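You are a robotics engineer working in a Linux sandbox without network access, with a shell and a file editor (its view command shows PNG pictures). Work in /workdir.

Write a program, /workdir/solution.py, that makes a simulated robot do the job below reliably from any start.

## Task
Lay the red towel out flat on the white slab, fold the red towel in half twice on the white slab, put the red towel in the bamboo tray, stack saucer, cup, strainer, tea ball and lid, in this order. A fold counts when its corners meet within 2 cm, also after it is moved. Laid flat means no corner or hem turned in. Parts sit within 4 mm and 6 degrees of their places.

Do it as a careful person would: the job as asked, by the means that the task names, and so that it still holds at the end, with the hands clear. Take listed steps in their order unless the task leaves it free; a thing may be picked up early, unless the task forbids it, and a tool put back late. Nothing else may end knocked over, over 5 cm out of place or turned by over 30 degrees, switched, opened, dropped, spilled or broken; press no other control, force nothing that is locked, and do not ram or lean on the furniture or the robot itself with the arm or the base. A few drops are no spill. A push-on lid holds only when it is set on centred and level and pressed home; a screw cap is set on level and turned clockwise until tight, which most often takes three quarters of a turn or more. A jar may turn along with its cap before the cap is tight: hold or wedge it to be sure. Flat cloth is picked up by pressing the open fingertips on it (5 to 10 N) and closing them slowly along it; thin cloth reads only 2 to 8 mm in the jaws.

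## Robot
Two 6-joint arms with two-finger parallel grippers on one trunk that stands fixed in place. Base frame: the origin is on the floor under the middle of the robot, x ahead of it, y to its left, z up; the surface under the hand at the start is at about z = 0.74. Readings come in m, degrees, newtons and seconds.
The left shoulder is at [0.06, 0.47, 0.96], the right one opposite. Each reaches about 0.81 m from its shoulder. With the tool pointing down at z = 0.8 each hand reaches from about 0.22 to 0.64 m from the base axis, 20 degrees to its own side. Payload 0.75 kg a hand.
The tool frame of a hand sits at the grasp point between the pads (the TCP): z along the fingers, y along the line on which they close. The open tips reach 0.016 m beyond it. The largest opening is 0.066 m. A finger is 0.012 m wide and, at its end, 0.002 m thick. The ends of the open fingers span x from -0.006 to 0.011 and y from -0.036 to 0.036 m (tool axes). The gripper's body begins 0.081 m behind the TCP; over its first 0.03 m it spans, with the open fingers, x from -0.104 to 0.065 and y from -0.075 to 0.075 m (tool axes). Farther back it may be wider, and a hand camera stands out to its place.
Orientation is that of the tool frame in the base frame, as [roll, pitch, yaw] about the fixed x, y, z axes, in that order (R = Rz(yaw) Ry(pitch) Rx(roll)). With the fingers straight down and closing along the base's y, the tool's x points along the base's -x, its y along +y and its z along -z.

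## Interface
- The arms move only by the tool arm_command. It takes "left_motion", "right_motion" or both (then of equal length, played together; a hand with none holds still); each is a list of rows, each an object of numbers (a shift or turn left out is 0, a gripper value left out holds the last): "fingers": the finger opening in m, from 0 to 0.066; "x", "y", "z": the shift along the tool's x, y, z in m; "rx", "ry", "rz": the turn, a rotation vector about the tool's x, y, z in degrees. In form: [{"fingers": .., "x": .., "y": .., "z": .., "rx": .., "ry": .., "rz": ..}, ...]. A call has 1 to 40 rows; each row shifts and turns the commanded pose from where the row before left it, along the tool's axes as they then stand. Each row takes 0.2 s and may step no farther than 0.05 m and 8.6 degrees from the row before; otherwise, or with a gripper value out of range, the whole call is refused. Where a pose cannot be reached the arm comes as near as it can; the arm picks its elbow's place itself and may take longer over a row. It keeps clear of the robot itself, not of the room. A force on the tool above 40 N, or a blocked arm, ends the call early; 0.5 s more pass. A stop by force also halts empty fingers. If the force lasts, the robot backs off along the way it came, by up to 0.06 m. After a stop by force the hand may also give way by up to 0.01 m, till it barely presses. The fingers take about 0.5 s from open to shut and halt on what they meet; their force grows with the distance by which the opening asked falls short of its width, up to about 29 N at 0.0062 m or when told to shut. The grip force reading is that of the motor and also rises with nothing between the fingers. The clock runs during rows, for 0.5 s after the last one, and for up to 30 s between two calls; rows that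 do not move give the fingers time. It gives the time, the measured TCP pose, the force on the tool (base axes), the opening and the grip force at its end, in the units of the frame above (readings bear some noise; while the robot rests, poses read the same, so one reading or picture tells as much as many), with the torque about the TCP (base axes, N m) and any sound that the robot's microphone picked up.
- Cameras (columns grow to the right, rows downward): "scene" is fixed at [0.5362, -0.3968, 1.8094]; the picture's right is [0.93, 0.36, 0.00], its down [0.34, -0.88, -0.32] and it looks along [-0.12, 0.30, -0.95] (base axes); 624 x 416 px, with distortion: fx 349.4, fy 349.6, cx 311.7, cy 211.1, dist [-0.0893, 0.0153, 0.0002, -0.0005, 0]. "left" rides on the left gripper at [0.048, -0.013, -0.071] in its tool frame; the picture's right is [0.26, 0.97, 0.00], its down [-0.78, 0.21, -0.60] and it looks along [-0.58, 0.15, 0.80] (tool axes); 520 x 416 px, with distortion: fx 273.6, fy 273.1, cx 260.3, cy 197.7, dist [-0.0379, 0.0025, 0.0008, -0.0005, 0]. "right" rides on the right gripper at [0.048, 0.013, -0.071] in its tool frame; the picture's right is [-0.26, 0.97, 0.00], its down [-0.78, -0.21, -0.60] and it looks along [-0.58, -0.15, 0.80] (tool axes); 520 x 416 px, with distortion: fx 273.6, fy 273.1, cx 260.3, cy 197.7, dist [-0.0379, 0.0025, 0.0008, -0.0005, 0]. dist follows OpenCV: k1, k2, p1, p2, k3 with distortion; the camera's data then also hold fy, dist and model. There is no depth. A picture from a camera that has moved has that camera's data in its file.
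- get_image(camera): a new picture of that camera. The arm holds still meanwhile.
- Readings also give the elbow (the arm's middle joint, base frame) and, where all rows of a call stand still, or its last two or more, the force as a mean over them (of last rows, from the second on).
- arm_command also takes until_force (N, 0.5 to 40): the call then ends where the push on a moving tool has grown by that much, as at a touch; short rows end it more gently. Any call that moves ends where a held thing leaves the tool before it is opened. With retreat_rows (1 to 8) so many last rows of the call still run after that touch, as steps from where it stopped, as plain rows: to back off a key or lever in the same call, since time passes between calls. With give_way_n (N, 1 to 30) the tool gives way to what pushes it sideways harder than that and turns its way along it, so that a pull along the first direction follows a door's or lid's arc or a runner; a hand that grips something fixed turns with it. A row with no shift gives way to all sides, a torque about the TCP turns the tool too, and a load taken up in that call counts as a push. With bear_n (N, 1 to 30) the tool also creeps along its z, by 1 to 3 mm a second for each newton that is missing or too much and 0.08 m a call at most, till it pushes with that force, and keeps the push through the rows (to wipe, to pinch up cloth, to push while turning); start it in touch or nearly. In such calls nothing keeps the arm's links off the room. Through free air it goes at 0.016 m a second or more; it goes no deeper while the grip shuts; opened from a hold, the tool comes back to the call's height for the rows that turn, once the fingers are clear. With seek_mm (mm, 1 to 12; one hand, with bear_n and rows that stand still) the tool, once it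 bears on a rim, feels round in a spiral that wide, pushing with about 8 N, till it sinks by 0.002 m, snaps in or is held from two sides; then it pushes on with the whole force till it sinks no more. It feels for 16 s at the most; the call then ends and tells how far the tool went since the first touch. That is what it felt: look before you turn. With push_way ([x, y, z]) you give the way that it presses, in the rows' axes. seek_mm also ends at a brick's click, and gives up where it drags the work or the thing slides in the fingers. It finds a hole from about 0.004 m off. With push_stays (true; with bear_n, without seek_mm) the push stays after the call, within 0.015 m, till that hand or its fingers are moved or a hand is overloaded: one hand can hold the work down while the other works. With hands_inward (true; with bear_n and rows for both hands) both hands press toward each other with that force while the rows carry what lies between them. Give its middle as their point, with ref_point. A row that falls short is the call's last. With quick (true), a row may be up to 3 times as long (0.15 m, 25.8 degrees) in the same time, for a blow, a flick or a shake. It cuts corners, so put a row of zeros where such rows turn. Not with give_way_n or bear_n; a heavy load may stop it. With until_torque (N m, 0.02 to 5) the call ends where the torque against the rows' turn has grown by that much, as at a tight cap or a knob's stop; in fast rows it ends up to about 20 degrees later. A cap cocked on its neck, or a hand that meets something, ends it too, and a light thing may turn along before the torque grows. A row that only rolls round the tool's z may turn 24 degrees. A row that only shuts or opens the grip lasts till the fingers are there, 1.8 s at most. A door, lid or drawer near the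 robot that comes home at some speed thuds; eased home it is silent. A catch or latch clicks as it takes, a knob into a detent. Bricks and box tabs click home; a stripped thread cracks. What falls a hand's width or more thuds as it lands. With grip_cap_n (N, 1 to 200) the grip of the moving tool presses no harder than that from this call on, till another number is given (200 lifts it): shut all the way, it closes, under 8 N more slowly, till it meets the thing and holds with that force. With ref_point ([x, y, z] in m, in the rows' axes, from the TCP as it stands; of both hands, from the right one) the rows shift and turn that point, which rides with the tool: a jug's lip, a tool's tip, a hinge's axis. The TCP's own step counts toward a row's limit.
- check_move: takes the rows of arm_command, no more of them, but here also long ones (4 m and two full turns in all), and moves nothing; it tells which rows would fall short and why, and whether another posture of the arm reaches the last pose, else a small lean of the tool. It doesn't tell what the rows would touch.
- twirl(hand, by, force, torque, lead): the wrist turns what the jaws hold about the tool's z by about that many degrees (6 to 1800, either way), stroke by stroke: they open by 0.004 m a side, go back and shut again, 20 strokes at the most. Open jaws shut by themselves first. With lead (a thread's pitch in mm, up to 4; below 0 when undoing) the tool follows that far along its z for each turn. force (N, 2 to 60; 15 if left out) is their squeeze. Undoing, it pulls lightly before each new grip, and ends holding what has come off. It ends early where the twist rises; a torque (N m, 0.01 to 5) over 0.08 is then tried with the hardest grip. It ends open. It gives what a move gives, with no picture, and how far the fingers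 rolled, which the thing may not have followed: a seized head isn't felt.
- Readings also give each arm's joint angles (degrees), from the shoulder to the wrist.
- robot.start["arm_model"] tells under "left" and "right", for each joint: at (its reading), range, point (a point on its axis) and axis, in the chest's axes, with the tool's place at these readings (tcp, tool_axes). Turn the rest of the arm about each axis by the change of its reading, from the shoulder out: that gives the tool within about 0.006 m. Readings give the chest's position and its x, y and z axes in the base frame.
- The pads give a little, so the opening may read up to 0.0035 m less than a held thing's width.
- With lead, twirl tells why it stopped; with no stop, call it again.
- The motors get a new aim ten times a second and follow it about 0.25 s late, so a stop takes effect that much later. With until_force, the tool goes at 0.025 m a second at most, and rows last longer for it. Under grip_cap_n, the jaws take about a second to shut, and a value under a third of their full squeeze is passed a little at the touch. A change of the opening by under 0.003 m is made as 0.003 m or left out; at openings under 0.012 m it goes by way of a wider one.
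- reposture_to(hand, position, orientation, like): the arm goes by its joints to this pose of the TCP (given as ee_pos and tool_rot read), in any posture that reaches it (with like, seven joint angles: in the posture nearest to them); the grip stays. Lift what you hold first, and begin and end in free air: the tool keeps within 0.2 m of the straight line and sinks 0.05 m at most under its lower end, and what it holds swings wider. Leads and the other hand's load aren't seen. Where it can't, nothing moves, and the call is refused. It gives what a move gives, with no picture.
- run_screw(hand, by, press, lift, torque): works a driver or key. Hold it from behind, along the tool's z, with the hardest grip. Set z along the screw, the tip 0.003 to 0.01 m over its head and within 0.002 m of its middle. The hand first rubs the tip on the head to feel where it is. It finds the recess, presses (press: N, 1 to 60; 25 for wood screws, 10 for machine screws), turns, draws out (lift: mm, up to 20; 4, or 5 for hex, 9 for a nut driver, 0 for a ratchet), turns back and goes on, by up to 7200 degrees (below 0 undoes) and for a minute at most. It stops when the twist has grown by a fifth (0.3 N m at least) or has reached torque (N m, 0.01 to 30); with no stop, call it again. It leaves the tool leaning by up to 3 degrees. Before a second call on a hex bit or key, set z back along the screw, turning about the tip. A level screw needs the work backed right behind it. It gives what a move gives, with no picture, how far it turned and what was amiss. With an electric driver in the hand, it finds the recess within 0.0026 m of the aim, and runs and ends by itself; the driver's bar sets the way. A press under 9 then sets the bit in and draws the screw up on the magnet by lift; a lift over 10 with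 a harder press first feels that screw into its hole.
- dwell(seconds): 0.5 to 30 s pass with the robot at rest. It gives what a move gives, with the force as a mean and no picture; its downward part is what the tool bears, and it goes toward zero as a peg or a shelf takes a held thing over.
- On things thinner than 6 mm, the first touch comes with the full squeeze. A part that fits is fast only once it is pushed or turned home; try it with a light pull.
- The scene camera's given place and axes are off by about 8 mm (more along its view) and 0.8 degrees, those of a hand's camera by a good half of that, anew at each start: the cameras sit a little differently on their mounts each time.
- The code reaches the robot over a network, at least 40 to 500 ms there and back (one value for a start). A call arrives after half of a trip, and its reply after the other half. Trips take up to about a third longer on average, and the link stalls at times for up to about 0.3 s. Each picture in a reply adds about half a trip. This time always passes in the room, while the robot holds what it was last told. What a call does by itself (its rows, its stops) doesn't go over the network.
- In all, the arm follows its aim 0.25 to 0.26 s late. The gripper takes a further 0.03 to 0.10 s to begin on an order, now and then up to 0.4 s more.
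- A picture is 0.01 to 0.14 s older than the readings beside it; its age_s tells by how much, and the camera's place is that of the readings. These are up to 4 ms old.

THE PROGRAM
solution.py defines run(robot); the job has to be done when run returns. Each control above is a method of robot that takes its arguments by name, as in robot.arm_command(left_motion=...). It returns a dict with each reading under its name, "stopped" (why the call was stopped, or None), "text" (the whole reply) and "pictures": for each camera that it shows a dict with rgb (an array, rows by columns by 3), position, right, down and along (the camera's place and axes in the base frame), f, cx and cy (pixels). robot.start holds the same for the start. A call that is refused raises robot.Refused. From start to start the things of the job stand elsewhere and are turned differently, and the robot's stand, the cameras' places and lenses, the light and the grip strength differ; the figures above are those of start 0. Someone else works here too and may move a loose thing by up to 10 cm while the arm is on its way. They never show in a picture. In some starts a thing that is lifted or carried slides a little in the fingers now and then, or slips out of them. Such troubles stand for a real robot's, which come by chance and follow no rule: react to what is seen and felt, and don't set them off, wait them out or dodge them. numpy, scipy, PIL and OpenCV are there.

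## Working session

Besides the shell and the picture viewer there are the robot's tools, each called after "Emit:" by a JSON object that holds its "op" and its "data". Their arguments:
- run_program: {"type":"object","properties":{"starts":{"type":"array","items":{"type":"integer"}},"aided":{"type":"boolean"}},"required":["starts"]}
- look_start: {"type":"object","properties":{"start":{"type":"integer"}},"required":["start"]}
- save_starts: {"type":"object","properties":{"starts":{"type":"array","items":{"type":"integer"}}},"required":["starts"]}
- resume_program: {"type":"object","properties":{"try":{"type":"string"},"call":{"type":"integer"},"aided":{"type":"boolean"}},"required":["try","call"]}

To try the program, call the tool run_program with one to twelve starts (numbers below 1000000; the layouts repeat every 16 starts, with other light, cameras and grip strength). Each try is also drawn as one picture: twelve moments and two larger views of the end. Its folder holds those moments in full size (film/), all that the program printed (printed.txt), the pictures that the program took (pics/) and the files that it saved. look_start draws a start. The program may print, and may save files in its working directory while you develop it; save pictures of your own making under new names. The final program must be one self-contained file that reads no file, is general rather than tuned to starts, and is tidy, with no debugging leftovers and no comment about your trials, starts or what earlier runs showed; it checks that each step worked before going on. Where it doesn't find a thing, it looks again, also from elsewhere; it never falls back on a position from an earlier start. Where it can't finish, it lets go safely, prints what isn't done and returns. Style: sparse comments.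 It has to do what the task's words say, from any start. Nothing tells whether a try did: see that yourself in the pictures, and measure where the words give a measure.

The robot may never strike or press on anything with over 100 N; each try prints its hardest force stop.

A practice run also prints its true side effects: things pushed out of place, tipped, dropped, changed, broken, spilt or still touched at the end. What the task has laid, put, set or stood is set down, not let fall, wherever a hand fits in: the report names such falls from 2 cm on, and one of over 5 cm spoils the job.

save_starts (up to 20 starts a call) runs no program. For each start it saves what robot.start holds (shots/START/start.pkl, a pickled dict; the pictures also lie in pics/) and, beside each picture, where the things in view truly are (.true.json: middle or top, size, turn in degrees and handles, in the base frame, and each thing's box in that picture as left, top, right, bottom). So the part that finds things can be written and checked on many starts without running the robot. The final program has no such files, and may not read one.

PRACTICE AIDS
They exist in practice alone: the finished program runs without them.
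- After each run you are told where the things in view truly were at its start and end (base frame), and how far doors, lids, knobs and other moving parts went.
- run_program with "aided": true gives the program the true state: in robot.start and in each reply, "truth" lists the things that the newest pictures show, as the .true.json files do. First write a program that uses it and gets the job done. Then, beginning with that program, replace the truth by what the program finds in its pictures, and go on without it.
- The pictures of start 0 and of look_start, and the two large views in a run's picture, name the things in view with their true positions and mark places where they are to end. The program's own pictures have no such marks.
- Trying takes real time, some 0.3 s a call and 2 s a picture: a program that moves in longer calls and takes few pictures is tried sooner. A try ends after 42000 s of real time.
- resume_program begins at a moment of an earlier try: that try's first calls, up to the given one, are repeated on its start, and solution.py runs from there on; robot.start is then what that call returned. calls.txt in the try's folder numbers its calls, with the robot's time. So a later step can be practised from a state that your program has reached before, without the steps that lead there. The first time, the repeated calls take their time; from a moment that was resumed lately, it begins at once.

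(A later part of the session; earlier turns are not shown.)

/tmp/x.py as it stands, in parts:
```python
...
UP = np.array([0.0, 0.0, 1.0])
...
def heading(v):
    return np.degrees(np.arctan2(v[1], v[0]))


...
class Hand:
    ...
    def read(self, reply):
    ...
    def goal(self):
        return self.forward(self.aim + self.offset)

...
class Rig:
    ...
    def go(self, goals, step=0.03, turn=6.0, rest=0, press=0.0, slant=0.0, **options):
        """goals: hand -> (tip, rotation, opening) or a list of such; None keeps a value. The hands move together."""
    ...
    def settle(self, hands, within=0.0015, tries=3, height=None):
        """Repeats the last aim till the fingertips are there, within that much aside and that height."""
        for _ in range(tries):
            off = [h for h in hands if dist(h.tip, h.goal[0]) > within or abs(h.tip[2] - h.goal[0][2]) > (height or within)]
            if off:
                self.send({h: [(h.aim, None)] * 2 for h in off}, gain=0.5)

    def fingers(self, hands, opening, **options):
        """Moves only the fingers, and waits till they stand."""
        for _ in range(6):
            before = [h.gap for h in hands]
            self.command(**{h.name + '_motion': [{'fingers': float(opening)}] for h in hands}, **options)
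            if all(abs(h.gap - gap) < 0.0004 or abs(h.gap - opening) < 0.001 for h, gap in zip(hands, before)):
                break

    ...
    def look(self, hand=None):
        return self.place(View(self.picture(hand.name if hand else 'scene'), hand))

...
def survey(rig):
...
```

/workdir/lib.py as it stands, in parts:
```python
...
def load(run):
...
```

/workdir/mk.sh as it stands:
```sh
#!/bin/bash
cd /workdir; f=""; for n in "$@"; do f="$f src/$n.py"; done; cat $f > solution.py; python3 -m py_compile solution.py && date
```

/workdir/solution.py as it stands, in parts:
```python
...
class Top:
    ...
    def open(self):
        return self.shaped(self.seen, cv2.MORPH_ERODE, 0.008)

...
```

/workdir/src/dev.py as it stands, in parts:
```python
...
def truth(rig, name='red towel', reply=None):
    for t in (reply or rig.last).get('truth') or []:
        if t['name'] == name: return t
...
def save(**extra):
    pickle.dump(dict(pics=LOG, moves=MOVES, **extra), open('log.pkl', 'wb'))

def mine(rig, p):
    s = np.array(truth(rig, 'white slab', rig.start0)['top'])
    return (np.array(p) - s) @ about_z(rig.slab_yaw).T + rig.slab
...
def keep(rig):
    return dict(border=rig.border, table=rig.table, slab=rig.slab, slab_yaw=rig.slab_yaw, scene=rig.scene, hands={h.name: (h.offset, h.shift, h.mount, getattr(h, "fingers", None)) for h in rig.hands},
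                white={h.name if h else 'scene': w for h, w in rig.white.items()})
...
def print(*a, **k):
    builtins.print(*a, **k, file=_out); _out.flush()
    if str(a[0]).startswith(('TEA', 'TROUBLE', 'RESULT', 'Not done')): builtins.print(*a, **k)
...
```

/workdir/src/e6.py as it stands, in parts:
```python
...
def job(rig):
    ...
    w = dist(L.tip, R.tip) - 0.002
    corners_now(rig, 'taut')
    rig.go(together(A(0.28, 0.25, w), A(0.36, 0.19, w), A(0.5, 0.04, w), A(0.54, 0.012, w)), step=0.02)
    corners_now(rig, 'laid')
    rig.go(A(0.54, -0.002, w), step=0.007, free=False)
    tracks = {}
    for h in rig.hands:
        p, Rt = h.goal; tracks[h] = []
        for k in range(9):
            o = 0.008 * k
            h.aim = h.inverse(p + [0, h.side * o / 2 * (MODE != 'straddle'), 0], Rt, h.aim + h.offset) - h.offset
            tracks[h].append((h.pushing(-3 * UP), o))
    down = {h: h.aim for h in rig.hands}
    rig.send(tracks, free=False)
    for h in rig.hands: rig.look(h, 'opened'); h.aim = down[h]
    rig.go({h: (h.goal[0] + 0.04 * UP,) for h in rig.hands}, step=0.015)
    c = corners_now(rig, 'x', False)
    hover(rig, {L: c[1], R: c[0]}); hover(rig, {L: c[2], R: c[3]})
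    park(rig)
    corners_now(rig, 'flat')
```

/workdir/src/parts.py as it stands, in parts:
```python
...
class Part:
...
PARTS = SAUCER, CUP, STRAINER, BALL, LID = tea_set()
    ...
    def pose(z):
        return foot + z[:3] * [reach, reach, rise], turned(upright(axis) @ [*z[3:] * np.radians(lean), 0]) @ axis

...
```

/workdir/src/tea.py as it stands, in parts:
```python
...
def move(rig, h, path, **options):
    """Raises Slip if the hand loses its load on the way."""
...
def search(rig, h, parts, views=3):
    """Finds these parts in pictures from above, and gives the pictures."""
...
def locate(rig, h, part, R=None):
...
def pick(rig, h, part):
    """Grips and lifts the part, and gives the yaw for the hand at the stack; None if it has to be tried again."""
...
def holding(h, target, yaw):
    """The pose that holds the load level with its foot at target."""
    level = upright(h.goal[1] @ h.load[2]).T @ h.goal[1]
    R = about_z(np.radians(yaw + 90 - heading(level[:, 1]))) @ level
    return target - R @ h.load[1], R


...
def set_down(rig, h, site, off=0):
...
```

```bash
cd /workdir && ./mk.sh base cam calib cloth dev towel ridge flat tray fold parts tea e66; grep -n "^def " src/fold.py | tr '\n' ' ' | cut -c1-1500; echo; sed -n '/^def pat(/,/^def [a-oq-z]/p' src/fold.py; sed -n '/^def stow(/,$p' src/fold.py
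```

```text
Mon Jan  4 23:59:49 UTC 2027
9:def folded(rig, top, size, yaw, lengthwise, crosswise): 19:def first_fold(rig, corners): 30:def take_middle(rig, strip): 47:def second_fold(rig, strip): 67:def take_fold(rig, ridge): 86:def even_out(rig, ridge): 99:def pat(rig, packet): 113:def stow(rig, ridge): 

def pat(rig, packet):
    """Strokes out over the pile of corners and presses it down."""
    h, inward = rig.right, inward_at(packet.corners, 1)
    spot = at(packet.corners[1] + 0.02 * inward, rig.table + 0.004)
    R = h.ease(spot, tool(h.bearing(spot) + wrap(heading(inward) + 90 - h.bearing(spot), 180)))
    start = spot + 0.022 * inward
    rig.go({h: [(start + height * UP, R, 0.02) for height in (0.08, 0.03)]})
    rig.go({h: [(start + 0.006 * UP,), (spot + 0.003 * UP,), (spot,)]}, step=0.006, free=False)
    rig.go({h: (spot,)}, rest=2, press=5)
    layers(rig, 'pressed', packet.corners[1], packet.yaw); rig.look(h, 'pressed') #D
    rig.go({h: (spot + 0.06 * UP, R)}, step=0.012)
    layers(rig, 'patted', packet.corners[1], packet.yaw); rig.look(h, 'patted') #D


def stow(rig, ridge):
def stow(rig, ridge):
    """Draws the packet into the tray over the near rim."""
    centre, yaw = find_tray(rig)
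    ridge = take_fold(rig, ridge)
    ridge.steer(centre - 0.2 * direction(yaw), yaw, (0.02, 0.035, 0.05, 0.05), ROLL)
    ridge.show('entry') #D
    ridge.middle = centre
    ridge.lead([(-0.04, 0.05, ROLL), (0.02, 0.04, ROLL), (0.08, 0.014, ROLL)])
    ridge.show('down') #D
    ridge.middle = centre + 0.08 * direction(yaw) + 0.008 * UP
    ridge.release()
    rig.go({rig.right: (*carry(rig.right, centre + [0.033, 0.045, 0.25], -15, yaw), OPEN)}, rest=1)
    return folded(rig, with_towel(Top(rig.look(rig.right), centre + 0.012 * UP, 0.2, 0.001)), PACKET, yaw, (-0.014, 0.0105), (-0.007, 0.0105))
```

Emit:
{"op": "run_program", "data": {"starts": [46,66,215,220], "aided": true}}

```text
start 46: the program ran to its end; ended at 204 s after 140 calls; force stops 0; side effects: none; picture: runs/200_start46/film.png
truly, at the start (base frame, m): red towel middle [0.556, 0.089, 0.761], its own corners [[0.548, 0.211, 0.742], [0.506, 0.069, 0.741], [0.584, -0.026, 0.741], [0.62, 0.194, 0.741]], 25% lying open; white slab top [0.448, -0.02, 0.74], turned -90.0 degrees; towel tray top [0.449, -0.399, 0.746], turned -77.0 degrees; green saucer middle [0.31, 0.285, 0.757], turned -88.0 degrees; green tea cup middle [0.423, 0.307, 0.783], turned -13.0 degrees; tea strainer middle [0.705, 0.229, 0.761], turned 41.0 degrees; pressed tea ball middle [0.515, 0.273, 0.762], turned -89.0 degrees; green cup lid middle [0.534, 0.367, 0.766], turned 127.0 degrees; tea board middle [0.401, 0.316, 0.747], turned -88.0 degrees; bamboo tray middle [0.449, -0.399, 0.751], turned -77.0 degrees
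truly, at the end (base frame, m): red towel middle [0.556, 0.089, 0.761], its own corners [[0.548, 0.211, 0.742], [0.506, 0.069, 0.741], [0.584, -0.026, 0.741], [0.62, 0.194, 0.741]], 25% lying open; white slab top [0.448, -0.02, 0.74], turned -90.0 degrees; towel tray top [0.449, -0.399, 0.746], turned -77.0 degrees; green saucer middle [0.31, 0.285, 0.757], turned -88.0 degrees; green tea cup middle [0.31, 0.285, 0.788], turned -25.0 degrees; green cup lid middle [0.311, 0.286, 0.833], turned 106.0 degrees; tea board middle [0.401, 0.316, 0.747], turned -88.0 degrees; bamboo tray middle [0.449, -0.399, 0.751], turned -77.0 degrees
TEA [('0.0', '31'), ('1.0', '14'), ('0.0', '-7'), ('1.0', '31')] 203.6

start 66: the program ran to its end; ended at 252 s after 149 calls; force stops 0; side effects: none; picture: runs/200_start66/film.png
truly, at the start (base frame, m): red towel middle [0.595, 0.174, 0.762], its own corners [[0.614, 0.284, 0.742], [0.545, 0.157, 0.741], [0.584, 0.044, 0.741], [0.68, 0.236, 0.741]], 23% lying open; white slab top [0.448, 0.03, 0.74], turned -90.0 degrees; towel tray top [0.466, -0.365, 0.746], turned -78.0 degrees; green saucer middle [0.314, 0.348, 0.757], turned -168.0 degrees; green tea cup middle [0.676, 0.348, 0.773], turned 108.0 degrees; tea strainer middle [0.435, 0.305, 0.771], turned 163.0 degrees; pressed tea ball middle [0.535, 0.327, 0.762], turned -91.0 degrees; green cup lid middle [0.483, 0.446, 0.766], turned 3.0 degrees; tea board middle [0.423, 0.375, 0.747], turned -90.0 degrees; bamboo tray middle [0.466, -0.365, 0.751], turned -78.0 degrees
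truly, at the end (base frame, m): red towel middle [0.595, 0.174, 0.762], its own corners [[0.614, 0.284, 0.742], [0.545, 0.157, 0.741], [0.584, 0.044, 0.741], [0.68, 0.236, 0.741]], 23% lying open; white slab top [0.448, 0.03, 0.74], turned -90.0 degrees; towel tray top [0.466, -0.365, 0.746], turned -78.0 degrees; green saucer middle [0.314, 0.348, 0.757], turned -168.0 degrees; green tea cup middle [0.315, 0.346, 0.788], turned 93.0 degrees; green cup lid middle [0.315, 0.346, 0.833], turned -21.0 degrees; tea board middle [0.423, 0.375, 0.747], turned -90.0 degrees; bamboo tray middle [0.466, -0.365, 0.751], turned -78.0 degrees
TEA [('2.2', '31'), ('0.0', '14'), ('3.0', '-7'), ('0.0', '31')] 251.8

start 215: the program ran to its end; ended at 247 s after 159 calls; force stops 0; side effects: none; picture: runs/200_start215/film.png
truly, at the start (base frame, m): red towel middle [0.567, 0.102, 0.761], its own corners [[0.609, 0.216, 0.742], [0.519, 0.11, 0.741], [0.555, -0.01, 0.741], [0.668, 0.121, 0.741]], 25% lying open; white slab top [0.448, 0.03, 0.74], turned -90.0 degrees; towel tray top [0.386, -0.348, 0.746], turned -88.0 degrees; green saucer middle [0.681, 0.282, 0.747], turned -93.0 degrees; green tea cup middle [0.311, 0.442, 0.783], turned 166.0 degrees; tea strainer middle [0.433, 0.316, 0.771], turned 85.0 degrees; pressed tea ball middle [0.51, 0.318, 0.762], turned -92.0 degrees; green cup lid middle [0.565, 0.407, 0.762], turned -7.0 degrees; tea board middle [0.399, 0.367, 0.747], turned -91.0 degrees; bamboo tray middle [0.386, -0.348, 0.751], turned -88.0 degrees
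truly, at the end (base frame, m): red towel middle [0.567, 0.102, 0.761], its own corners [[0.609, 0.216, 0.742], [0.519, 0.11, 0.741], [0.555, -0.01, 0.741], [0.668, 0.121, 0.741]], 25% lying open; white slab top [0.448, 0.03, 0.74], turned -90.0 degrees; towel tray top [0.386, -0.348, 0.746], turned -88.0 degrees; green saucer middle [0.681, 0.282, 0.747], turned -93.0 degrees; green tea cup middle [0.682, 0.283, 0.778], turned 123.0 degrees; tea strainer middle [0.681, 0.282, 0.792], turned 93.0 degrees; green cup lid middle [0.681, 0.283, 0.823], turned -16.0 degrees; tea board middle [0.399, 0.367, 0.747], turned -91.0 degrees; bamboo tray middle [0.386, -0.348, 0.751], turned -88.0 degrees
TEA [('1.4', '31'), ('1.4', '14'), ('5.4', '-7'), ('1.0', '31')] 246.2

start 220: the program ran to its end; ended at 244 s after 143 calls; force stops 0; side effects: none; picture: runs/200_start220/film.png
truly, at the start (base frame, m): red towel middle [0.618, 0.201, 0.761], its own corners [[0.659, 0.314, 0.742], [0.565, 0.208, 0.742], [0.622, 0.094, 0.741], [0.7, 0.2, 0.741]], 23% lying open; white slab top [0.448, 0.08, 0.74], turned -90.0 degrees; towel tray top [0.447, -0.323, 0.746], turned -94.0 degrees; green saucer middle [0.302, 0.358, 0.757], turned 30.0 degrees; green tea cup middle [0.543, 0.446, 0.783], turned 84.0 degrees; tea strainer middle [0.409, 0.458, 0.771], turned 114.0 degrees; pressed tea ball middle [0.546, 0.359, 0.762], turned -81.0 degrees; green cup lid middle [0.697, 0.317, 0.756], turned -29.0 degrees; tea board middle [0.427, 0.386, 0.747], turned -80.0 degrees; bamboo tray middle [0.447, -0.323, 0.751], turned -94.0 degrees
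truly, at the end (base frame, m): red towel middle [0.618, 0.201, 0.761], its own corners [[0.659, 0.314, 0.742], [0.565, 0.208, 0.742], [0.622, 0.094, 0.741], [0.7, 0.2, 0.741]], 23% lying open; white slab top [0.448, 0.08, 0.74], turned -90.0 degrees; towel tray top [0.447, -0.323, 0.746], turned -94.0 degrees; green saucer middle [0.302, 0.358, 0.757], turned 30.0 degrees; green tea cup middle [0.303, 0.359, 0.788], turned 62.0 degrees; tea strainer middle [0.303, 0.36, 0.802], turned 93.0 degrees; green cup lid middle [0.303, 0.359, 0.833], turned -39.0 degrees; tea board middle [0.427, 0.386, 0.747], turned -80.0 degrees; bamboo tray middle [0.447, -0.323, 0.751], turned -94.0 degrees
TEA [('1.4', '31'), ('1.0', '14'), ('9.5', '-5'), ('1.0', '31')] 243.5
```

```bash
cd /workdir && cp old/final_v2.py solution.py; for s in 215 220; do sed -n '/^tea ball/,/^lid/p' runs/200_start$s/mine.txt | cut -c1-130; done; sed -n '/    def pushing/,/    def goal/p' src/base.py; sed -n '/    def send/,/    def go(/p' src/base.py; python3 - <<'E'
import pickle,cv2,numpy as np
ims=[]
for r in ('200_start215','200_start220','194_start215'):
    S=pickle.load(open(f'runs/{r}/log.pkl','rb'))
    L=[d for d in S['pics'] if d['tag']=='inspect' and any(t['name']=='pressed tea ball' and 0.78<t['centre'][2]<0.80 for t in d['truth'])]
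    ims.append(cv2.resize(cv2.imdecode(L[0]['pic']['rgb'],1)[20:260,110:410,::-1],None,fx=1.7,fy=1.7))
cv2.imwrite('v/m.png',np.hstack(ims))
E
t=$(grep "^lid" runs/200_start220/mine.txt | cut -d' ' -f2); awk -v t=$t '$2>t-3 && $2<t+3' runs/200_start220/calls.txt;  t=$(grep "^lid" runs/200_start215/mine.txt | cut -d' ' -f2); awk -v t=$t '$2>t-3 && $2<t+3' runs/200_start215/calls.txt
```

```text
tea ball 137.4
   at grip [0.7 0.5 0.7] gap 0.0248 7.0
   at grip [1.1 0.5 0.7] gap 0.0246 6.1
   see strainer [0.6806 0.2831 0.7708] tilt 0 support 0.85 T[ 0.5 -1.4 -0.3] t0
   held [ 0.9  0.8 -5. ] 33 0.0246
   low [ 3.1 -0.5  0. ] 0.33
   down [-0.4 -0.5 26.4] [16.9 -4.3 -2.4]
   ball [0.3 2.5 0. ] T[ 1.7 -1.1 -0. ] t25
lid 217.4
tea ball 131.7
   at grip [-0.7 -0.3  0.1] gap 0.0251 5.5
   at grip [ 0.   1.2 -0.5] gap 0.0253 5.5
   see strainer [0.3068 0.3607 0.7804] tilt 0 support 0.88 T[ 0.3  0.2 -0.1] t0
   held [-0.9 -0.2 -4.6] 28 0.0253
   low [ 1.   0.3 -0.1] 0.71
   down [ 0.3  0.4 24.8] [ 0.5 -1.7  3.4]
   ball [-6.9 -3.1  0. ] T[ 2.7 -1.1 -1.9] t64
lid 201.0
    def pushing(self, q, force):
        """The aim at which the soft joints push with this force where the fingertips are held up at q."""
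        tip = self.forward(q)[0]
        return q + np.array([(self.forward(q + 1e-4 * e)[0] - tip) @ force for e in np.eye(6)]) / 1e-4 / STIFF

    @property
    def pose(self):
        return self.forward(self.q + self.offset)

    @property
    def tip(self):
        return self.pose[0]

    @property
    def goal(self):
    def send(self, tracks, free=True, gain=1.0, **options):
        """tracks: hand -> [(joints, opening)], one a row. True if all rows were played."""
        rows, longest = {h: [] for h in tracks}, np.array([0.045, 7.8]) * (3.28 if options.get('quick') else 1)
        if min(self.spacing(dict(zip(tracks, steps))) for steps in zip(*tracks.values())) < min(self.spacing({}) - 0.004, 0):
            raise Trouble('the hands would meet')
        for steps in zip(*tracks.values()):
            before = {h: h.order for h in tracks}
            moves = {h: h.order_for(aim, gain) - before[h] for h, (aim, _) in zip(tracks, steps)}
            for n in range(1, 200):
                parts = [[h.row(before[h] + moves[h] * k / n, before[h] + moves[h] * (k + 1) / n) for k in range(n)] for h in tracks]
                if np.all(np.linalg.norm(np.reshape(parts, (-1, 2, 3)), axis=2) < longest):
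                    break
            for h, own, (_, opening) in zip(tracks, parts, steps):
                grip = {} if opening is None else {'fingers': float(np.clip(opening, 0, OPEN))}
                rows[h] += [dict(zip(('x', 'y', 'z', 'rx', 'ry', 'rz'), row), **grip) for row in own]
        played = all(self.command(**{h.name + '_motion': r[k:k + 40] for h, r in rows.items()}, **options) for k in range(0, len(rows[h]), 40))
        for h in tracks:
            if not played:
                h.order = h.aim = h.slack = h.q
            elif free:
                h.order, h.slack = h.order + h.q - h.slack, h.q
        return played

    def go(self, goals, step=0.03, turn=6.0, rest=0, press=0.0, slant=0.0, **options):
114 199.4 s arm_command
115 201.0 s arm_command
116 201.2 s get_image
134 215.9 s arm_command
135 217.4 s arm_command
136 217.6 s get_image
137 220.3 s arm_command
```

View /workdir/v/m.png

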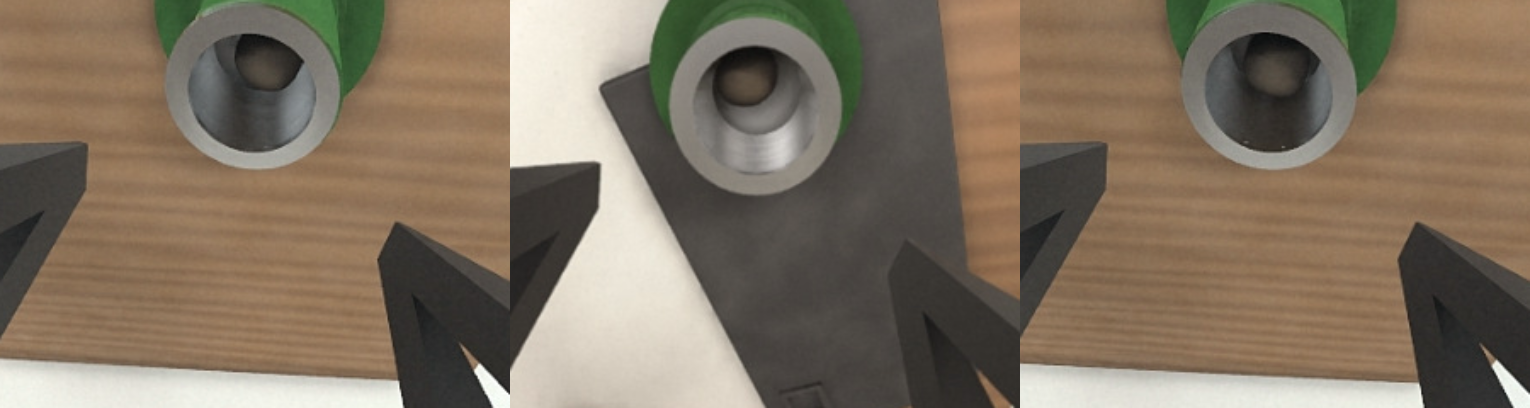

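```bash
cd /workdir && cat > src/e68.py <<'E'

_o = overview
def overview(rig, height=0.001, hand=None):
    t = _o(rig, height, hand)
    if hand is not rig.left: t.seen[:] = False
    return t
_has = has
def has(h, part): return 0.012 < h.gap < 0.0285 if part is BALL else _has(h, part)
def run(robot):
    dog = threading.Timer(min(400, 1e6 * float(open('/workdir/dog.txt').read())), lambda: (save(start=robot.start, start0=rig.start0, state=keep(rig)), os._exit(3))); dog.daemon = True; dog.start()
    rig = Rig(robot); rig.start0 = robot.start; h = rig.left
    def held(tag):
        rig.look(h); b = truth(rig, 'pressed tea ball', rig.seen); print('   ', tag, b and ((mine(rig, b['centre']) - h.tip) @ h.pose[1] * 1000).round(1), b and b['tilt'], h.gap)
    try:
        survey(rig); search(rig, h, PARTS)
        site = np.array([0.36, rig.slab[1] + 0.12, rig.table])
        locate(rig, h, CUP if CUP.foot[0] < 0.56 else STRAINER); p = CUP if CUP.foot[0] < 0.56 else STRAINER; free = p.foot; pick(rig, h, p); set_down(rig, h, site)
        locate(rig, h, BALL); pick(rig, h, BALL); set_down(rig, h, free); robot.dwell(seconds=8)
        for above in (0.002, 0.004, 0.0055, 0.007):
            print('ABOVE', above); BALL.deeper = -0.004 - above
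            try:
                locate(rig, h, BALL)
                if pick(rig, h, BALL) is None: continue
                held('lifted'); move(rig, h, [(h.goal[0] + 0.04 * UP,), (h.goal[0],)], step=0.025, rest=6); held('waved')
                set_down(rig, h, free)
            except Slip: print('   SLIP', h.gap); h.load = None; BALL.foot = free
    except (Trouble, Slip) as e: print('TROUBLE', repr(e))
    finally: save(start=robot.start, start0=rig.start0, state=keep(rig))
E
./mk.sh base cam calib cloth dev towel ridge flat tray fold parts tea e68
```

```text
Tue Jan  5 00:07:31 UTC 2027
```

Emit:
{"op": "run_program", "data": {"starts": [212,215,217,220,209], "aided": true}}

```text
start 212: the program ran to its end; ended at 160 s after 102 calls; force stops 0; side effects: none; picture: runs/201_start212/film.png
truly, at the start (base frame, m): red towel middle [0.569, 0.129, 0.764], its own corners [[0.626, 0.22, 0.741], [0.52, 0.125, 0.741], [0.514, 0.022, 0.741], [0.688, 0.154, 0.741]], 22% lying open; white slab top [0.448, 0.03, 0.74], turned -90.0 degrees; towel tray top [0.437, -0.258, 0.746], turned -76.0 degrees; green saucer middle [0.302, 0.361, 0.757], turned 94.0 degrees; green tea cup middle [0.408, 0.405, 0.783], turned -88.0 degrees; tea strainer middle [0.439, 0.311, 0.771], turned -88.0 degrees; pressed tea ball middle [0.526, 0.315, 0.762], turned -89.0 degrees; green cup lid middle [0.678, 0.369, 0.756], turned -109.0 degrees; tea board middle [0.412, 0.358, 0.747], turned -88.0 degrees; bamboo tray middle [0.437, -0.258, 0.751], turned -76.0 degrees
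truly, at the end (base frame, m): red towel middle [0.569, 0.129, 0.764], its own corners [[0.626, 0.22, 0.741], [0.52, 0.125, 0.741], [0.514, 0.022, 0.741], [0.688, 0.154, 0.741]], 22% lying open; white slab top [0.448, 0.03, 0.74], turned -90.0 degrees; towel tray top [0.437, -0.258, 0.746], turned -76.0 degrees; green saucer middle [0.302, 0.361, 0.757], turned 94.0 degrees; green tea cup middle [0.363, 0.151, 0.773], turned -124.0 degrees; tea strainer middle [0.439, 0.311, 0.771], turned -88.0 degrees; pressed tea ball middle [0.411, 0.404, 0.76], turned -64.0 degrees; green cup lid middle [0.678, 0.369, 0.756], turned -109.0 degrees; tea board middle [0.412, 0.358, 0.747], turned -88.0 degrees; bamboo tray middle [0.437, -0.258, 0.751], turned -76.0 degrees

start 215: the program ran to its end; ended at 141 s after 91 calls; force stops 0; side effects: none; picture: runs/201_start215/film.png
truly, at the start (base frame, m): red towel middle [0.567, 0.102, 0.761], its own corners [[0.609, 0.216, 0.742], [0.519, 0.11, 0.741], [0.555, -0.01, 0.741], [0.668, 0.121, 0.741]], 25% lying open; white slab top [0.448, 0.03, 0.74], turned -90.0 degrees; towel tray top [0.386, -0.348, 0.746], turned -88.0 degrees; green saucer middle [0.681, 0.282, 0.747], turned -93.0 degrees; green tea cup middle [0.311, 0.442, 0.783], turned 166.0 degrees; tea strainer middle [0.433, 0.316, 0.771], turned 85.0 degrees; pressed tea ball middle [0.51, 0.318, 0.762], turned -92.0 degrees; green cup lid middle [0.565, 0.407, 0.762], turned -7.0 degrees; tea board middle [0.399, 0.367, 0.747], turned -91.0 degrees; bamboo tray middle [0.386, -0.348, 0.751], turned -88.0 degrees
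truly, at the end (base frame, m): red towel middle [0.567, 0.102, 0.761], its own corners [[0.609, 0.216, 0.742], [0.519, 0.11, 0.741], [0.555, -0.01, 0.741], [0.668, 0.121, 0.741]], 25% lying open; white slab top [0.448, 0.03, 0.74], turned -90.0 degrees; towel tray top [0.386, -0.348, 0.746], turned -88.0 degrees; green saucer middle [0.681, 0.282, 0.747], turned -93.0 degrees; green tea cup middle [0.365, 0.151, 0.773], turned 95.0 degrees; tea strainer middle [0.433, 0.316, 0.771], turned 85.0 degrees; pressed tea ball middle [0.308, 0.449, 0.761], turned -66.0 degrees; green cup lid middle [0.565, 0.407, 0.762], turned -7.0 degrees; tea board middle [0.399, 0.367, 0.747], turned -91.0 degrees; bamboo tray middle [0.386, -0.348, 0.751], turned -88.0 degrees

start 217: the program ran to its end; ended at 140 s after 89 calls; force stops 0; side effects: none; picture: runs/201_start217/film.png
truly, at the start (base frame, m): red towel middle [0.563, 0.052, 0.76], its own corners [[0.603, 0.163, 0.741], [0.512, 0.047, 0.741], [0.54, -0.07, 0.741], [0.663, 0.089, 0.741]], 22% lying open; white slab top [0.448, -0.02, 0.74], turned -90.0 degrees; towel tray top [0.435, -0.298, 0.746], turned -84.0 degrees; green saucer middle [0.303, 0.278, 0.757], turned -137.0 degrees; green tea cup middle [0.668, 0.216, 0.773], turned -141.0 degrees; tea strainer middle [0.464, 0.261, 0.771], turned 169.0 degrees; pressed tea ball middle [0.53, 0.27, 0.762], turned -87.0 degrees; green cup lid middle [0.551, 0.357, 0.766], turned -88.0 degrees; tea board middle [0.415, 0.309, 0.747], turned -86.0 degrees; bamboo tray middle [0.435, -0.298, 0.751], turned -84.0 degrees
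truly, at the end (base frame, m): red towel middle [0.563, 0.052, 0.76], its own corners [[0.603, 0.163, 0.741], [0.512, 0.047, 0.741], [0.54, -0.07, 0.741], [0.663, 0.089, 0.741]], 22% lying open; white slab top [0.448, -0.02, 0.74], turned -90.0 degrees; towel tray top [0.435, -0.298, 0.746], turned -84.0 degrees; green saucer middle [0.303, 0.278, 0.757], turned -137.0 degrees; green tea cup middle [0.668, 0.216, 0.773], turned -141.0 degrees; tea strainer middle [0.364, 0.102, 0.761], turned 145.0 degrees; pressed tea ball middle [0.468, 0.259, 0.76], turned -90.0 degrees; green cup lid middle [0.551, 0.357, 0.766], turned -88.0 degrees; tea board middle [0.415, 0.309, 0.747], turned -86.0 degrees; bamboo tray middle [0.435, -0.298, 0.751], turned -84.0 degrees

start 220: the program ran to its end; ended at 172 s after 105 calls; force stops 0; side effects: none; picture: runs/201_start220/film.png
truly, at the start (base frame, m): red towel middle [0.618, 0.201, 0.761], its own corners [[0.659, 0.314, 0.742], [0.565, 0.208, 0.742], [0.622, 0.094, 0.741], [0.7, 0.2, 0.741]], 23% lying open; white slab top [0.448, 0.08, 0.74], turned -90.0 degrees; towel tray top [0.447, -0.323, 0.746], turned -94.0 degrees; green saucer middle [0.302, 0.358, 0.757], turned 30.0 degrees; green tea cup middle [0.543, 0.446, 0.783], turned 84.0 degrees; tea strainer middle [0.409, 0.458, 0.771], turned 114.0 degrees; pressed tea ball middle [0.546, 0.359, 0.762], turned -81.0 degrees; green cup lid middle [0.697, 0.317, 0.756], turned -29.0 degrees; tea board middle [0.427, 0.386, 0.747], turned -80.0 degrees; bamboo tray middle [0.447, -0.323, 0.751], turned -94.0 degrees
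truly, at the end (base frame, m): red towel middle [0.618, 0.201, 0.761], its own corners [[0.659, 0.314, 0.742], [0.565, 0.208, 0.742], [0.622, 0.094, 0.741], [0.7, 0.2, 0.741]], 23% lying open; white slab top [0.448, 0.08, 0.74], turned -90.0 degrees; towel tray top [0.447, -0.323, 0.746], turned -94.0 degrees; green saucer middle [0.302, 0.358, 0.757], turned 30.0 degrees; green tea cup middle [0.359, 0.201, 0.773], turned 45.0 degrees; tea strainer middle [0.409, 0.458, 0.771], turned 114.0 degrees; pressed tea ball middle [0.544, 0.447, 0.761], turned -66.0 degrees; green cup lid middle [0.697, 0.317, 0.756], turned -29.0 degrees; tea board middle [0.427, 0.386, 0.747], turned -80.0 degrees; bamboo tray middle [0.447, -0.323, 0.751], turned -94.0 degrees

start 209: the program ran to its end; ended at 149 s after 110 calls; force stops 0; side effects: none; picture: runs/201_start209/film.png
truly, at the start (base frame, m): red towel middle [0.51, 0.071, 0.762], its own corners [[0.546, 0.179, 0.742], [0.462, 0.062, 0.741], [0.536, -0.044, 0.741], [0.604, 0.168, 0.741]], 24% lying open; white slab top [0.448, -0.02, 0.74], turned -90.0 degrees; towel tray top [0.408, -0.34, 0.746], turned -89.0 degrees; green saucer middle [0.306, 0.364, 0.757], turned -4.0 degrees; green tea cup middle [0.402, 0.37, 0.783], turned -92.0 degrees; tea strainer middle [0.427, 0.254, 0.771], turned -108.0 degrees; pressed tea ball middle [0.512, 0.27, 0.762], turned -94.0 degrees; green cup lid middle [0.548, 0.386, 0.766], turned 112.0 degrees; tea board middle [0.402, 0.323, 0.747], turned -92.0 degrees; bamboo tray middle [0.408, -0.34, 0.751], turned -89.0 degrees
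truly, at the end (base frame, m): red towel middle [0.51, 0.071, 0.762], its own corners [[0.546, 0.179, 0.742], [0.462, 0.062, 0.741], [0.536, -0.044, 0.741], [0.604, 0.168, 0.741]], 24% lying open; white slab top [0.448, -0.02, 0.74], turned -90.0 degrees; towel tray top [0.408, -0.34, 0.746], turned -89.0 degrees; green saucer middle [0.306, 0.364, 0.757], turned -4.0 degrees; green tea cup middle [0.37, 0.101, 0.773], turned -125.0 degrees; tea strainer middle [0.427, 0.254, 0.771], turned -108.0 degrees; pressed tea ball middle [0.402, 0.372, 0.761], turned -78.0 degrees; green cup lid middle [0.548, 0.386, 0.766], turned 112.0 degrees; tea board middle [0.402, 0.323, 0.747], turned -92.0 degrees; bamboo tray middle [0.408, -0.34, 0.751], turned -89.0 degrees
```

```bash
cd /workdir && cp old/final_v2.py solution.py; for f in runs/201*/mine.txt; do echo == $f; sed -n '/^ABOVE/,$p' $f | grep -v "spot\|tilt.*support" | cut -c1-100 | tr -s ' ' | tr '\n' '|' | sed 's/ABOVE/\n/g'; echo; done
```

```text
== runs/201_start209/mine.txt

 0.002| at grip [0.5 1.2 0.8] gap 0.0241 6.2| lifted [-2.6 -0.5 3.6] 26 0.0241| waved [-2.1 0. 2.8] 25 0.0241|
 0.004| at grip [-0.4 0.7 0.6] gap 0.0235 4.3| lifted [-1.1 -0.5 5. ] 25 0.0235| waved [-1.7 -0.5 4.1] 26 0.0235|
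 0.0055| at grip [-0.7 -0.5 -0.6] gap 0.0215 5.6| SLIP 0.0|
 0.007| at grip [ 0.5 -1. -0.3] gap 0.0215 5.9| SLIP 0.0|
== runs/201_start212/mine.txt

 0.002| at grip [-0.6 1.3 0.2] gap 0.0236 7.9| lifted [-3. -0.3 1.1] 25 0.0236| waved [-2.2 0.3 1.8] 25 0.0236|
 0.004| at grip [ 0.5 -0.1 -0.3] gap 0.0218 6.6| SLIP 0.0|
 0.0055| at grip [-1. -0.5 0.2] gap 0.0192 3.7| SLIP 0.0|
 0.007| at grip [0.7 0.4 0.3] gap 0.0164 5.2| SLIP 0.0008|
== runs/201_start215/mine.txt

 0.002| at grip [-0.5 -0.3 0.1] gap 0.0239 5.8| lifted [-3.3 -0.5 0.7] 32 0.0239| waved [-2.9 0.3 1.2] 32 0.0239|
 0.004| at grip [-0.5 0.4 0.2] gap 0.0223 5.2| SLIP 0.0|
 0.0055| at grip [ 0.4 1.3 -0.7] gap 0.0223 9.9| SLIP 0.0|
 0.007| at grip [ 0.8 -0.2 0.9] gap 0.0173 5.2| SLIP 0.0|
== runs/201_start217/mine.txt

 0.002| at grip [0.8 0.6 0.2] gap 0.0228 4.6| SLIP 0.0|
 0.004| at grip [0.3 1.3 0.2] gap 0.0208 6.4| SLIP 0.0|
 0.0055| at grip [ 0.7 -0. -0.1] gap 0.0129 4.7| SLIP 0.0|
 0.007| at grip [ 0.8 0.2 -0.3] gap 0.0 25.8|
== runs/201_start220/mine.txt

 0.002| at grip [ 0.7 -0.4 -0.5] gap 0.0234 5.4| lifted [-0.9 0.6 1.6] 25 0.0234| waved [-0.2 0.1 2.2] 25 0.0234|
 0.004| at grip [0.7 0.7 0.6] gap 0.0232 6.4| lifted [-3.2 1. 2.5] 27 0.0232| waved [-3.6 0.7 3. ] 26 0.0232|
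 0.0055| at grip [ 0.4 0.6 -0.2] gap 0.0198 4.1| SLIP 0.0|
 0.007| at grip [-0.1 -0.2 0.2] gap 0.0 5.6|
```

```bash
cd /workdir && python3 - <<'E'
s=open('src/e68.py').read()
a=s.index("        for above in"); b=s.index("    except (Trouble, Slip) as e")
s=s[:a]+'''        for k in range(9):
            above, fall = ((0.0015, 0.014), (-0.003, 0.020), (-0.006, 0.0235))[k % 3]; BALL.deeper = -0.004 - above
            try:
                locate(rig, h, BALL)
                if pick(rig, h, BALL) is None: continue
                move(rig, h, [holding(h, free + fall * UP, heading(h.goal[1][:, 1]) - 90)], step=0.006); rig.settle([h], 0.0012, 3, 0.002)
                rig.look(h, 'held'); b = truth(rig, 'pressed tea ball', rig.seen); gap = h.gap; rel = (mine(rig, b['centre']) - h.tip) @ h.pose[1]; LOG[-1].update(pose=h.pose, gap=gap, rel=rel, load=h.load[1:])
                rig.fingers([h], 0.0285); h.load = None; BALL.foot = free
                rig.go({h: (h.goal[0] + 0.04 * UP,)}, step=0.008); robot.dwell(seconds=3)
                rig.look(h, 'fell'); c = truth(rig, 'pressed tea ball', rig.seen)
                print('DROP', k % 3, gap, *(rel * 1000).round(1), b['tilt'], c['tilt'], *((np.array(c['centre']) - b['centre']) @ h.pose[1] * 1000).round(1))
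            except Slip: print('   SLIP', h.gap); h.load = None; BALL.foot = free
'''+s[b:]
open('src/e69.py','w').write(s.replace('min(400','min(480'))
E
./mk.sh base cam calib cloth dev towel ridge flat tray fold parts tea e69
```

```text
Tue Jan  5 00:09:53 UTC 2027
```

Emit:
{"op": "run_program", "data": {"starts": [212,215,217,220,209,208], "aided": true}}

```text
start 212: the program ran to its end; ended at 355 s after 234 calls; force stops 0; side effects: none; picture: runs/202_start212/film.png
truly, at the start (base frame, m): red towel middle [0.569, 0.129, 0.764], its own corners [[0.626, 0.22, 0.741], [0.52, 0.125, 0.741], [0.514, 0.022, 0.741], [0.688, 0.154, 0.741]], 22% lying open; white slab top [0.448, 0.03, 0.74], turned -90.0 degrees; towel tray top [0.437, -0.258, 0.746], turned -76.0 degrees; green saucer middle [0.302, 0.361, 0.757], turned 94.0 degrees; green tea cup middle [0.408, 0.405, 0.783], turned -88.0 degrees; tea strainer middle [0.439, 0.311, 0.771], turned -88.0 degrees; pressed tea ball middle [0.526, 0.315, 0.762], turned -89.0 degrees; green cup lid middle [0.678, 0.369, 0.756], turned -109.0 degrees; tea board middle [0.412, 0.358, 0.747], turned -88.0 degrees; bamboo tray middle [0.437, -0.258, 0.751], turned -76.0 degrees
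truly, at the end (base frame, m): red towel middle [0.569, 0.129, 0.764], its own corners [[0.626, 0.22, 0.741], [0.52, 0.125, 0.741], [0.514, 0.022, 0.741], [0.688, 0.154, 0.741]], 22% lying open; white slab top [0.448, 0.03, 0.74], turned -90.0 degrees; towel tray top [0.437, -0.258, 0.746], turned -76.0 degrees; green saucer middle [0.302, 0.361, 0.757], turned 94.0 degrees; green tea cup middle [0.364, 0.151, 0.773], turned -124.0 degrees; tea strainer middle [0.439, 0.311, 0.771], turned -88.0 degrees; pressed tea ball middle [0.608, 0.399, 0.751], turned -3.0 degrees; green cup lid middle [0.678, 0.369, 0.756], turned -109.0 degrees; tea board middle [0.412, 0.358, 0.747], turned -88.0 degrees; bamboo tray middle [0.437, -0.258, 0.751], turned -76.0 degrees
TROUBLE Trouble('the tea ball was not found')

start 215: the program ran to its end; ended at 229 s after 137 calls; force stops 0; side effects: tea ball on the floor; picture: runs/202_start215/film.png
truly, at the start (base frame, m): red towel middle [0.567, 0.102, 0.761], its own corners [[0.609, 0.216, 0.742], [0.519, 0.11, 0.741], [0.555, -0.01, 0.741], [0.668, 0.121, 0.741]], 25% lying open; white slab top [0.448, 0.03, 0.74], turned -90.0 degrees; towel tray top [0.386, -0.348, 0.746], turned -88.0 degrees; green saucer middle [0.681, 0.282, 0.747], turned -93.0 degrees; green tea cup middle [0.311, 0.442, 0.783], turned 166.0 degrees; tea strainer middle [0.433, 0.316, 0.771], turned 85.0 degrees; pressed tea ball middle [0.51, 0.318, 0.762], turned -92.0 degrees; green cup lid middle [0.565, 0.407, 0.762], turned -7.0 degrees; tea board middle [0.399, 0.367, 0.747], turned -91.0 degrees; bamboo tray middle [0.386, -0.348, 0.751], turned -88.0 degrees
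truly, at the end (base frame, m): red towel middle [0.567, 0.102, 0.761], its own corners [[0.609, 0.216, 0.742], [0.519, 0.11, 0.741], [0.555, -0.01, 0.741], [0.668, 0.121, 0.741]], 25% lying open; white slab top [0.448, 0.03, 0.74], turned -90.0 degrees; towel tray top [0.386, -0.348, 0.746], turned -88.0 degrees; green saucer middle [0.681, 0.282, 0.747], turned -93.0 degrees; green tea cup middle [0.364, 0.15, 0.773], turned 96.0 degrees; tea strainer middle [0.433, 0.316, 0.771], turned 85.0 degrees; green cup lid middle [0.565, 0.407, 0.762], turned -7.0 degrees; tea board middle [0.399, 0.367, 0.747], turned -91.0 degrees; bamboo tray middle [0.386, -0.348, 0.751], turned -88.0 degrees
TROUBLE Trouble('the tea ball was not found')

start 217: the program ran to its end; ended at 349 s after 237 calls; force stops 0; side effects: none; picture: runs/202_start217/film.png
truly, at the start (base frame, m): red towel middle [0.563, 0.052, 0.76], its own corners [[0.603, 0.163, 0.741], [0.512, 0.047, 0.741], [0.54, -0.07, 0.741], [0.663, 0.089, 0.741]], 22% lying open; white slab top [0.448, -0.02, 0.74], turned -90.0 degrees; towel tray top [0.435, -0.298, 0.746], turned -84.0 degrees; green saucer middle [0.303, 0.278, 0.757], turned -137.0 degrees; green tea cup middle [0.668, 0.216, 0.773], turned -141.0 degrees; tea strainer middle [0.464, 0.261, 0.771], turned 169.0 degrees; pressed tea ball middle [0.53, 0.27, 0.762], turned -87.0 degrees; green cup lid middle [0.551, 0.357, 0.766], turned -88.0 degrees; tea board middle [0.415, 0.309, 0.747], turned -86.0 degrees; bamboo tray middle [0.435, -0.298, 0.751], turned -84.0 degrees
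truly, at the end (base frame, m): red towel middle [0.563, 0.052, 0.76], its own corners [[0.603, 0.163, 0.741], [0.512, 0.047, 0.741], [0.54, -0.07, 0.741], [0.663, 0.089, 0.741]], 22% lying open; white slab top [0.448, -0.02, 0.74], turned -90.0 degrees; towel tray top [0.435, -0.298, 0.746], turned -84.0 degrees; green saucer middle [0.303, 0.278, 0.757], turned -137.0 degrees; green tea cup middle [0.668, 0.216, 0.773], turned -141.0 degrees; tea strainer middle [0.364, 0.102, 0.761], turned 144.0 degrees; pressed tea ball middle [0.613, 0.169, 0.75], turned -44.0 degrees; green cup lid middle [0.551, 0.357, 0.766], turned -88.0 degrees; tea board middle [0.415, 0.309, 0.747], turned -86.0 degrees; bamboo tray middle [0.435, -0.298, 0.751], turned -84.0 degrees
TROUBLE Trouble('the tea ball was not found')

start 220: the program ran to its end; ended at 236 s after 133 calls; force stops 0; side effects: tea ball on the floor; picture: runs/202_start220/film.png
truly, at the start (base frame, m): red towel middle [0.618, 0.201, 0.761], its own corners [[0.659, 0.314, 0.742], [0.565, 0.208, 0.742], [0.622, 0.094, 0.741], [0.7, 0.2, 0.741]], 23% lying open; white slab top [0.448, 0.08, 0.74], turned -90.0 degrees; towel tray top [0.447, -0.323, 0.746], turned -94.0 degrees; green saucer middle [0.302, 0.358, 0.757], turned 30.0 degrees; green tea cup middle [0.543, 0.446, 0.783], turned 84.0 degrees; tea strainer middle [0.409, 0.458, 0.771], turned 114.0 degrees; pressed tea ball middle [0.546, 0.359, 0.762], turned -81.0 degrees; green cup lid middle [0.697, 0.317, 0.756], turned -29.0 degrees; tea board middle [0.427, 0.386, 0.747], turned -80.0 degrees; bamboo tray middle [0.447, -0.323, 0.751], turned -94.0 degrees
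truly, at the end (base frame, m): red towel middle [0.618, 0.201, 0.761], its own corners [[0.659, 0.314, 0.742], [0.565, 0.208, 0.742], [0.622, 0.094, 0.741], [0.7, 0.2, 0.741]], 23% lying open; white slab top [0.448, 0.08, 0.74], turned -90.0 degrees; towel tray top [0.447, -0.323, 0.746], turned -94.0 degrees; green saucer middle [0.302, 0.358, 0.757], turned 30.0 degrees; green tea cup middle [0.354, 0.201, 0.773], turned 45.0 degrees; tea strainer middle [0.409, 0.458, 0.771], turned 114.0 degrees; green cup lid middle [0.697, 0.317, 0.756], turned -29.0 degrees; tea board middle [0.427, 0.386, 0.747], turned -80.0 degrees; bamboo tray middle [0.447, -0.323, 0.751], turned -94.0 degrees
TROUBLE Trouble('the tea ball was not found')

start 209: the program ran to its end; ended at 206 s after 155 calls; force stops 0; side effects: tea ball on the floor; picture: runs/202_start209/film.png
truly, at the start (base frame, m): red towel middle [0.51, 0.071, 0.762], its own corners [[0.546, 0.179, 0.742], [0.462, 0.062, 0.741], [0.536, -0.044, 0.741], [0.604, 0.168, 0.741]], 24% lying open; white slab top [0.448, -0.02, 0.74], turned -90.0 degrees; towel tray top [0.408, -0.34, 0.746], turned -89.0 degrees; green saucer middle [0.306, 0.364, 0.757], turned -4.0 degrees; green tea cup middle [0.402, 0.37, 0.783], turned -92.0 degrees; tea strainer middle [0.427, 0.254, 0.771], turned -108.0 degrees; pressed tea ball middle [0.512, 0.27, 0.762], turned -94.0 degrees; green cup lid middle [0.548, 0.386, 0.766], turned 112.0 degrees; tea board middle [0.402, 0.323, 0.747], turned -92.0 degrees; bamboo tray middle [0.408, -0.34, 0.751], turned -89.0 degrees
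truly, at the end (base frame, m): red towel middle [0.51, 0.071, 0.762], its own corners [[0.546, 0.179, 0.742], [0.462, 0.062, 0.741], [0.536, -0.044, 0.741], [0.604, 0.168, 0.741]], 24% lying open; white slab top [0.448, -0.02, 0.74], turned -90.0 degrees; towel tray top [0.408, -0.34, 0.746], turned -89.0 degrees; green saucer middle [0.308, 0.359, 0.757], turned -3.0 degrees; green tea cup middle [0.37, 0.105, 0.773], turned -126.0 degrees; tea strainer middle [0.427, 0.253, 0.771], turned -108.0 degrees; pressed tea ball middle [0.65, 0.576, 0.01], turned 14.0 degrees; green cup lid middle [0.548, 0.386, 0.766], turned 112.0 degrees; tea board middle [0.402, 0.322, 0.747], turned -92.0 degrees; bamboo tray middle [0.408, -0.34, 0.751], turned -89.0 degrees
TROUBLE Trouble('the tea ball cannot be gripped where it is')

start 208: the program ran to its end; ended at 201 s after 119 calls; force stops 0; side effects: none; picture: runs/202_start208/film.png
truly, at the start (base frame, m): red towel middle [0.526, 0.111, 0.76], its own corners [[0.582, 0.207, 0.742], [0.473, 0.121, 0.741], [0.503, -0.007, 0.741], [0.597, 0.148, 0.744]], 25% lying open; white slab top [0.448, -0.02, 0.74], turned -90.0 degrees; towel tray top [0.465, -0.36, 0.746], turned -104.0 degrees; green saucer middle [0.318, 0.258, 0.757], turned -25.0 degrees; green tea cup middle [0.421, 0.372, 0.783], turned -90.0 degrees; tea strainer middle [0.634, 0.316, 0.761], turned 72.0 degrees; pressed tea ball middle [0.535, 0.277, 0.762], turned -91.0 degrees; green cup lid middle [0.309, 0.372, 0.766], turned 86.0 degrees; tea board middle [0.423, 0.325, 0.747], turned -90.0 degrees; bamboo tray middle [0.465, -0.36, 0.751], turned -104.0 degrees
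truly, at the end (base frame, m): red towel middle [0.526, 0.111, 0.76], its own corners [[0.582, 0.207, 0.742], [0.473, 0.121, 0.741], [0.503, -0.007, 0.741], [0.597, 0.148, 0.744]], 25% lying open; white slab top [0.448, -0.02, 0.74], turned -90.0 degrees; towel tray top [0.465, -0.36, 0.746], turned -104.0 degrees; green saucer middle [0.318, 0.258, 0.757], turned -25.0 degrees; green tea cup middle [0.357, 0.102, 0.773], turned -126.0 degrees; tea strainer middle [0.634, 0.316, 0.761], turned 72.0 degrees; pressed tea ball middle [0.586, 0.365, 0.751], turned -130.0 degrees; green cup lid middle [0.309, 0.372, 0.766], turned 86.0 degrees; tea board middle [0.423, 0.325, 0.747], turned -90.0 degrees; bamboo tray middle [0.465, -0.36, 0.751], turned -104.0 degrees
TROUBLE Trouble('the tea ball was not found')
```

```bash
cd /workdir && cp old/final_v2.py solution.py; grep -h DROP runs/202*/mine.txt | sort -s -k2,2 | cut -c6- ; grep -c SLIP runs/202*/mine.txt | tr '\n' ' '
```

```text
0 0.0241 -2.5 0.1 2.6 23 25 -158.0 34.9 30.9
0 0.0249 -4.3 1.2 1.0 25 25 -0.1 -0.0 15.0
0 0.0238 -0.6 0.8 2.7 25 27 -175.7 262.3 767.2
0 0.0244 -1.0 -0.0 1.3 25 25 -0.2 0.1 14.0
0 0.0252 -4.3 0.1 -0.2 25 25 0.8 -1.1 14.0
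0 0.0242 -1.6 0.1 1.7 26 25 -0.0 0.1 14.0
0 0.0234 -2.1 1.9 1.1 25 25 -0.2 0.0 14.0
1 0.0252 -2.8 1.6 -2.2 26 25 0.1 -0.1 19.0
1 0.0246 -0.8 0.2 -2.7 32 25 3.4 1.5 21.0
1 0.0254 -0.9 -0.0 -0.8 25 25 1.2 -0.1 20.0
1 0.0252 -2.6 0.2 -3.3 25 137 -196.0 28.1 29.8
1 0.0253 0.9 0.1 -2.5 26 27 1004.4 -1573.7 774.9
1 0.0244 -3.2 1.3 -3.7 32 32 0.2 0.9 20.0
1 0.0251 -1.8 1.8 -3.2 25 137 -29.6 5.6 17.9
1 0.0248 -1.8 0.9 -3.3 136 32 -168.8 -42.0 27.0
1 0.0253 -0.3 0.6 -3.1 25 27 -356.8 51.7 768.0
2 0.0252 -2.0 1.1 -5.0 25 25 -0.1 0.1 24.0
2 0.0252 -2.9 -0.4 -6.2 25 25 -0.1 0.2 23.0
2 0.0254 -2.1 -0.5 -7.0 26 25 0.0 -0.0 21.0
2 0.0248 -1.5 1.4 -5.9 32 25 3.0 1.7 22.0
2 0.0244 -1.5 1.4 -5.3 137 129 36.6 65.6 19.9
runs/202_start208/mine.txt:0 runs/202_start209/mine.txt:0 runs/202_start212/mine.txt:1 runs/202_start215/mine.txt:0 runs/202_start217/mine.txt:2 runs/202_start220/mine.txt:1 
```

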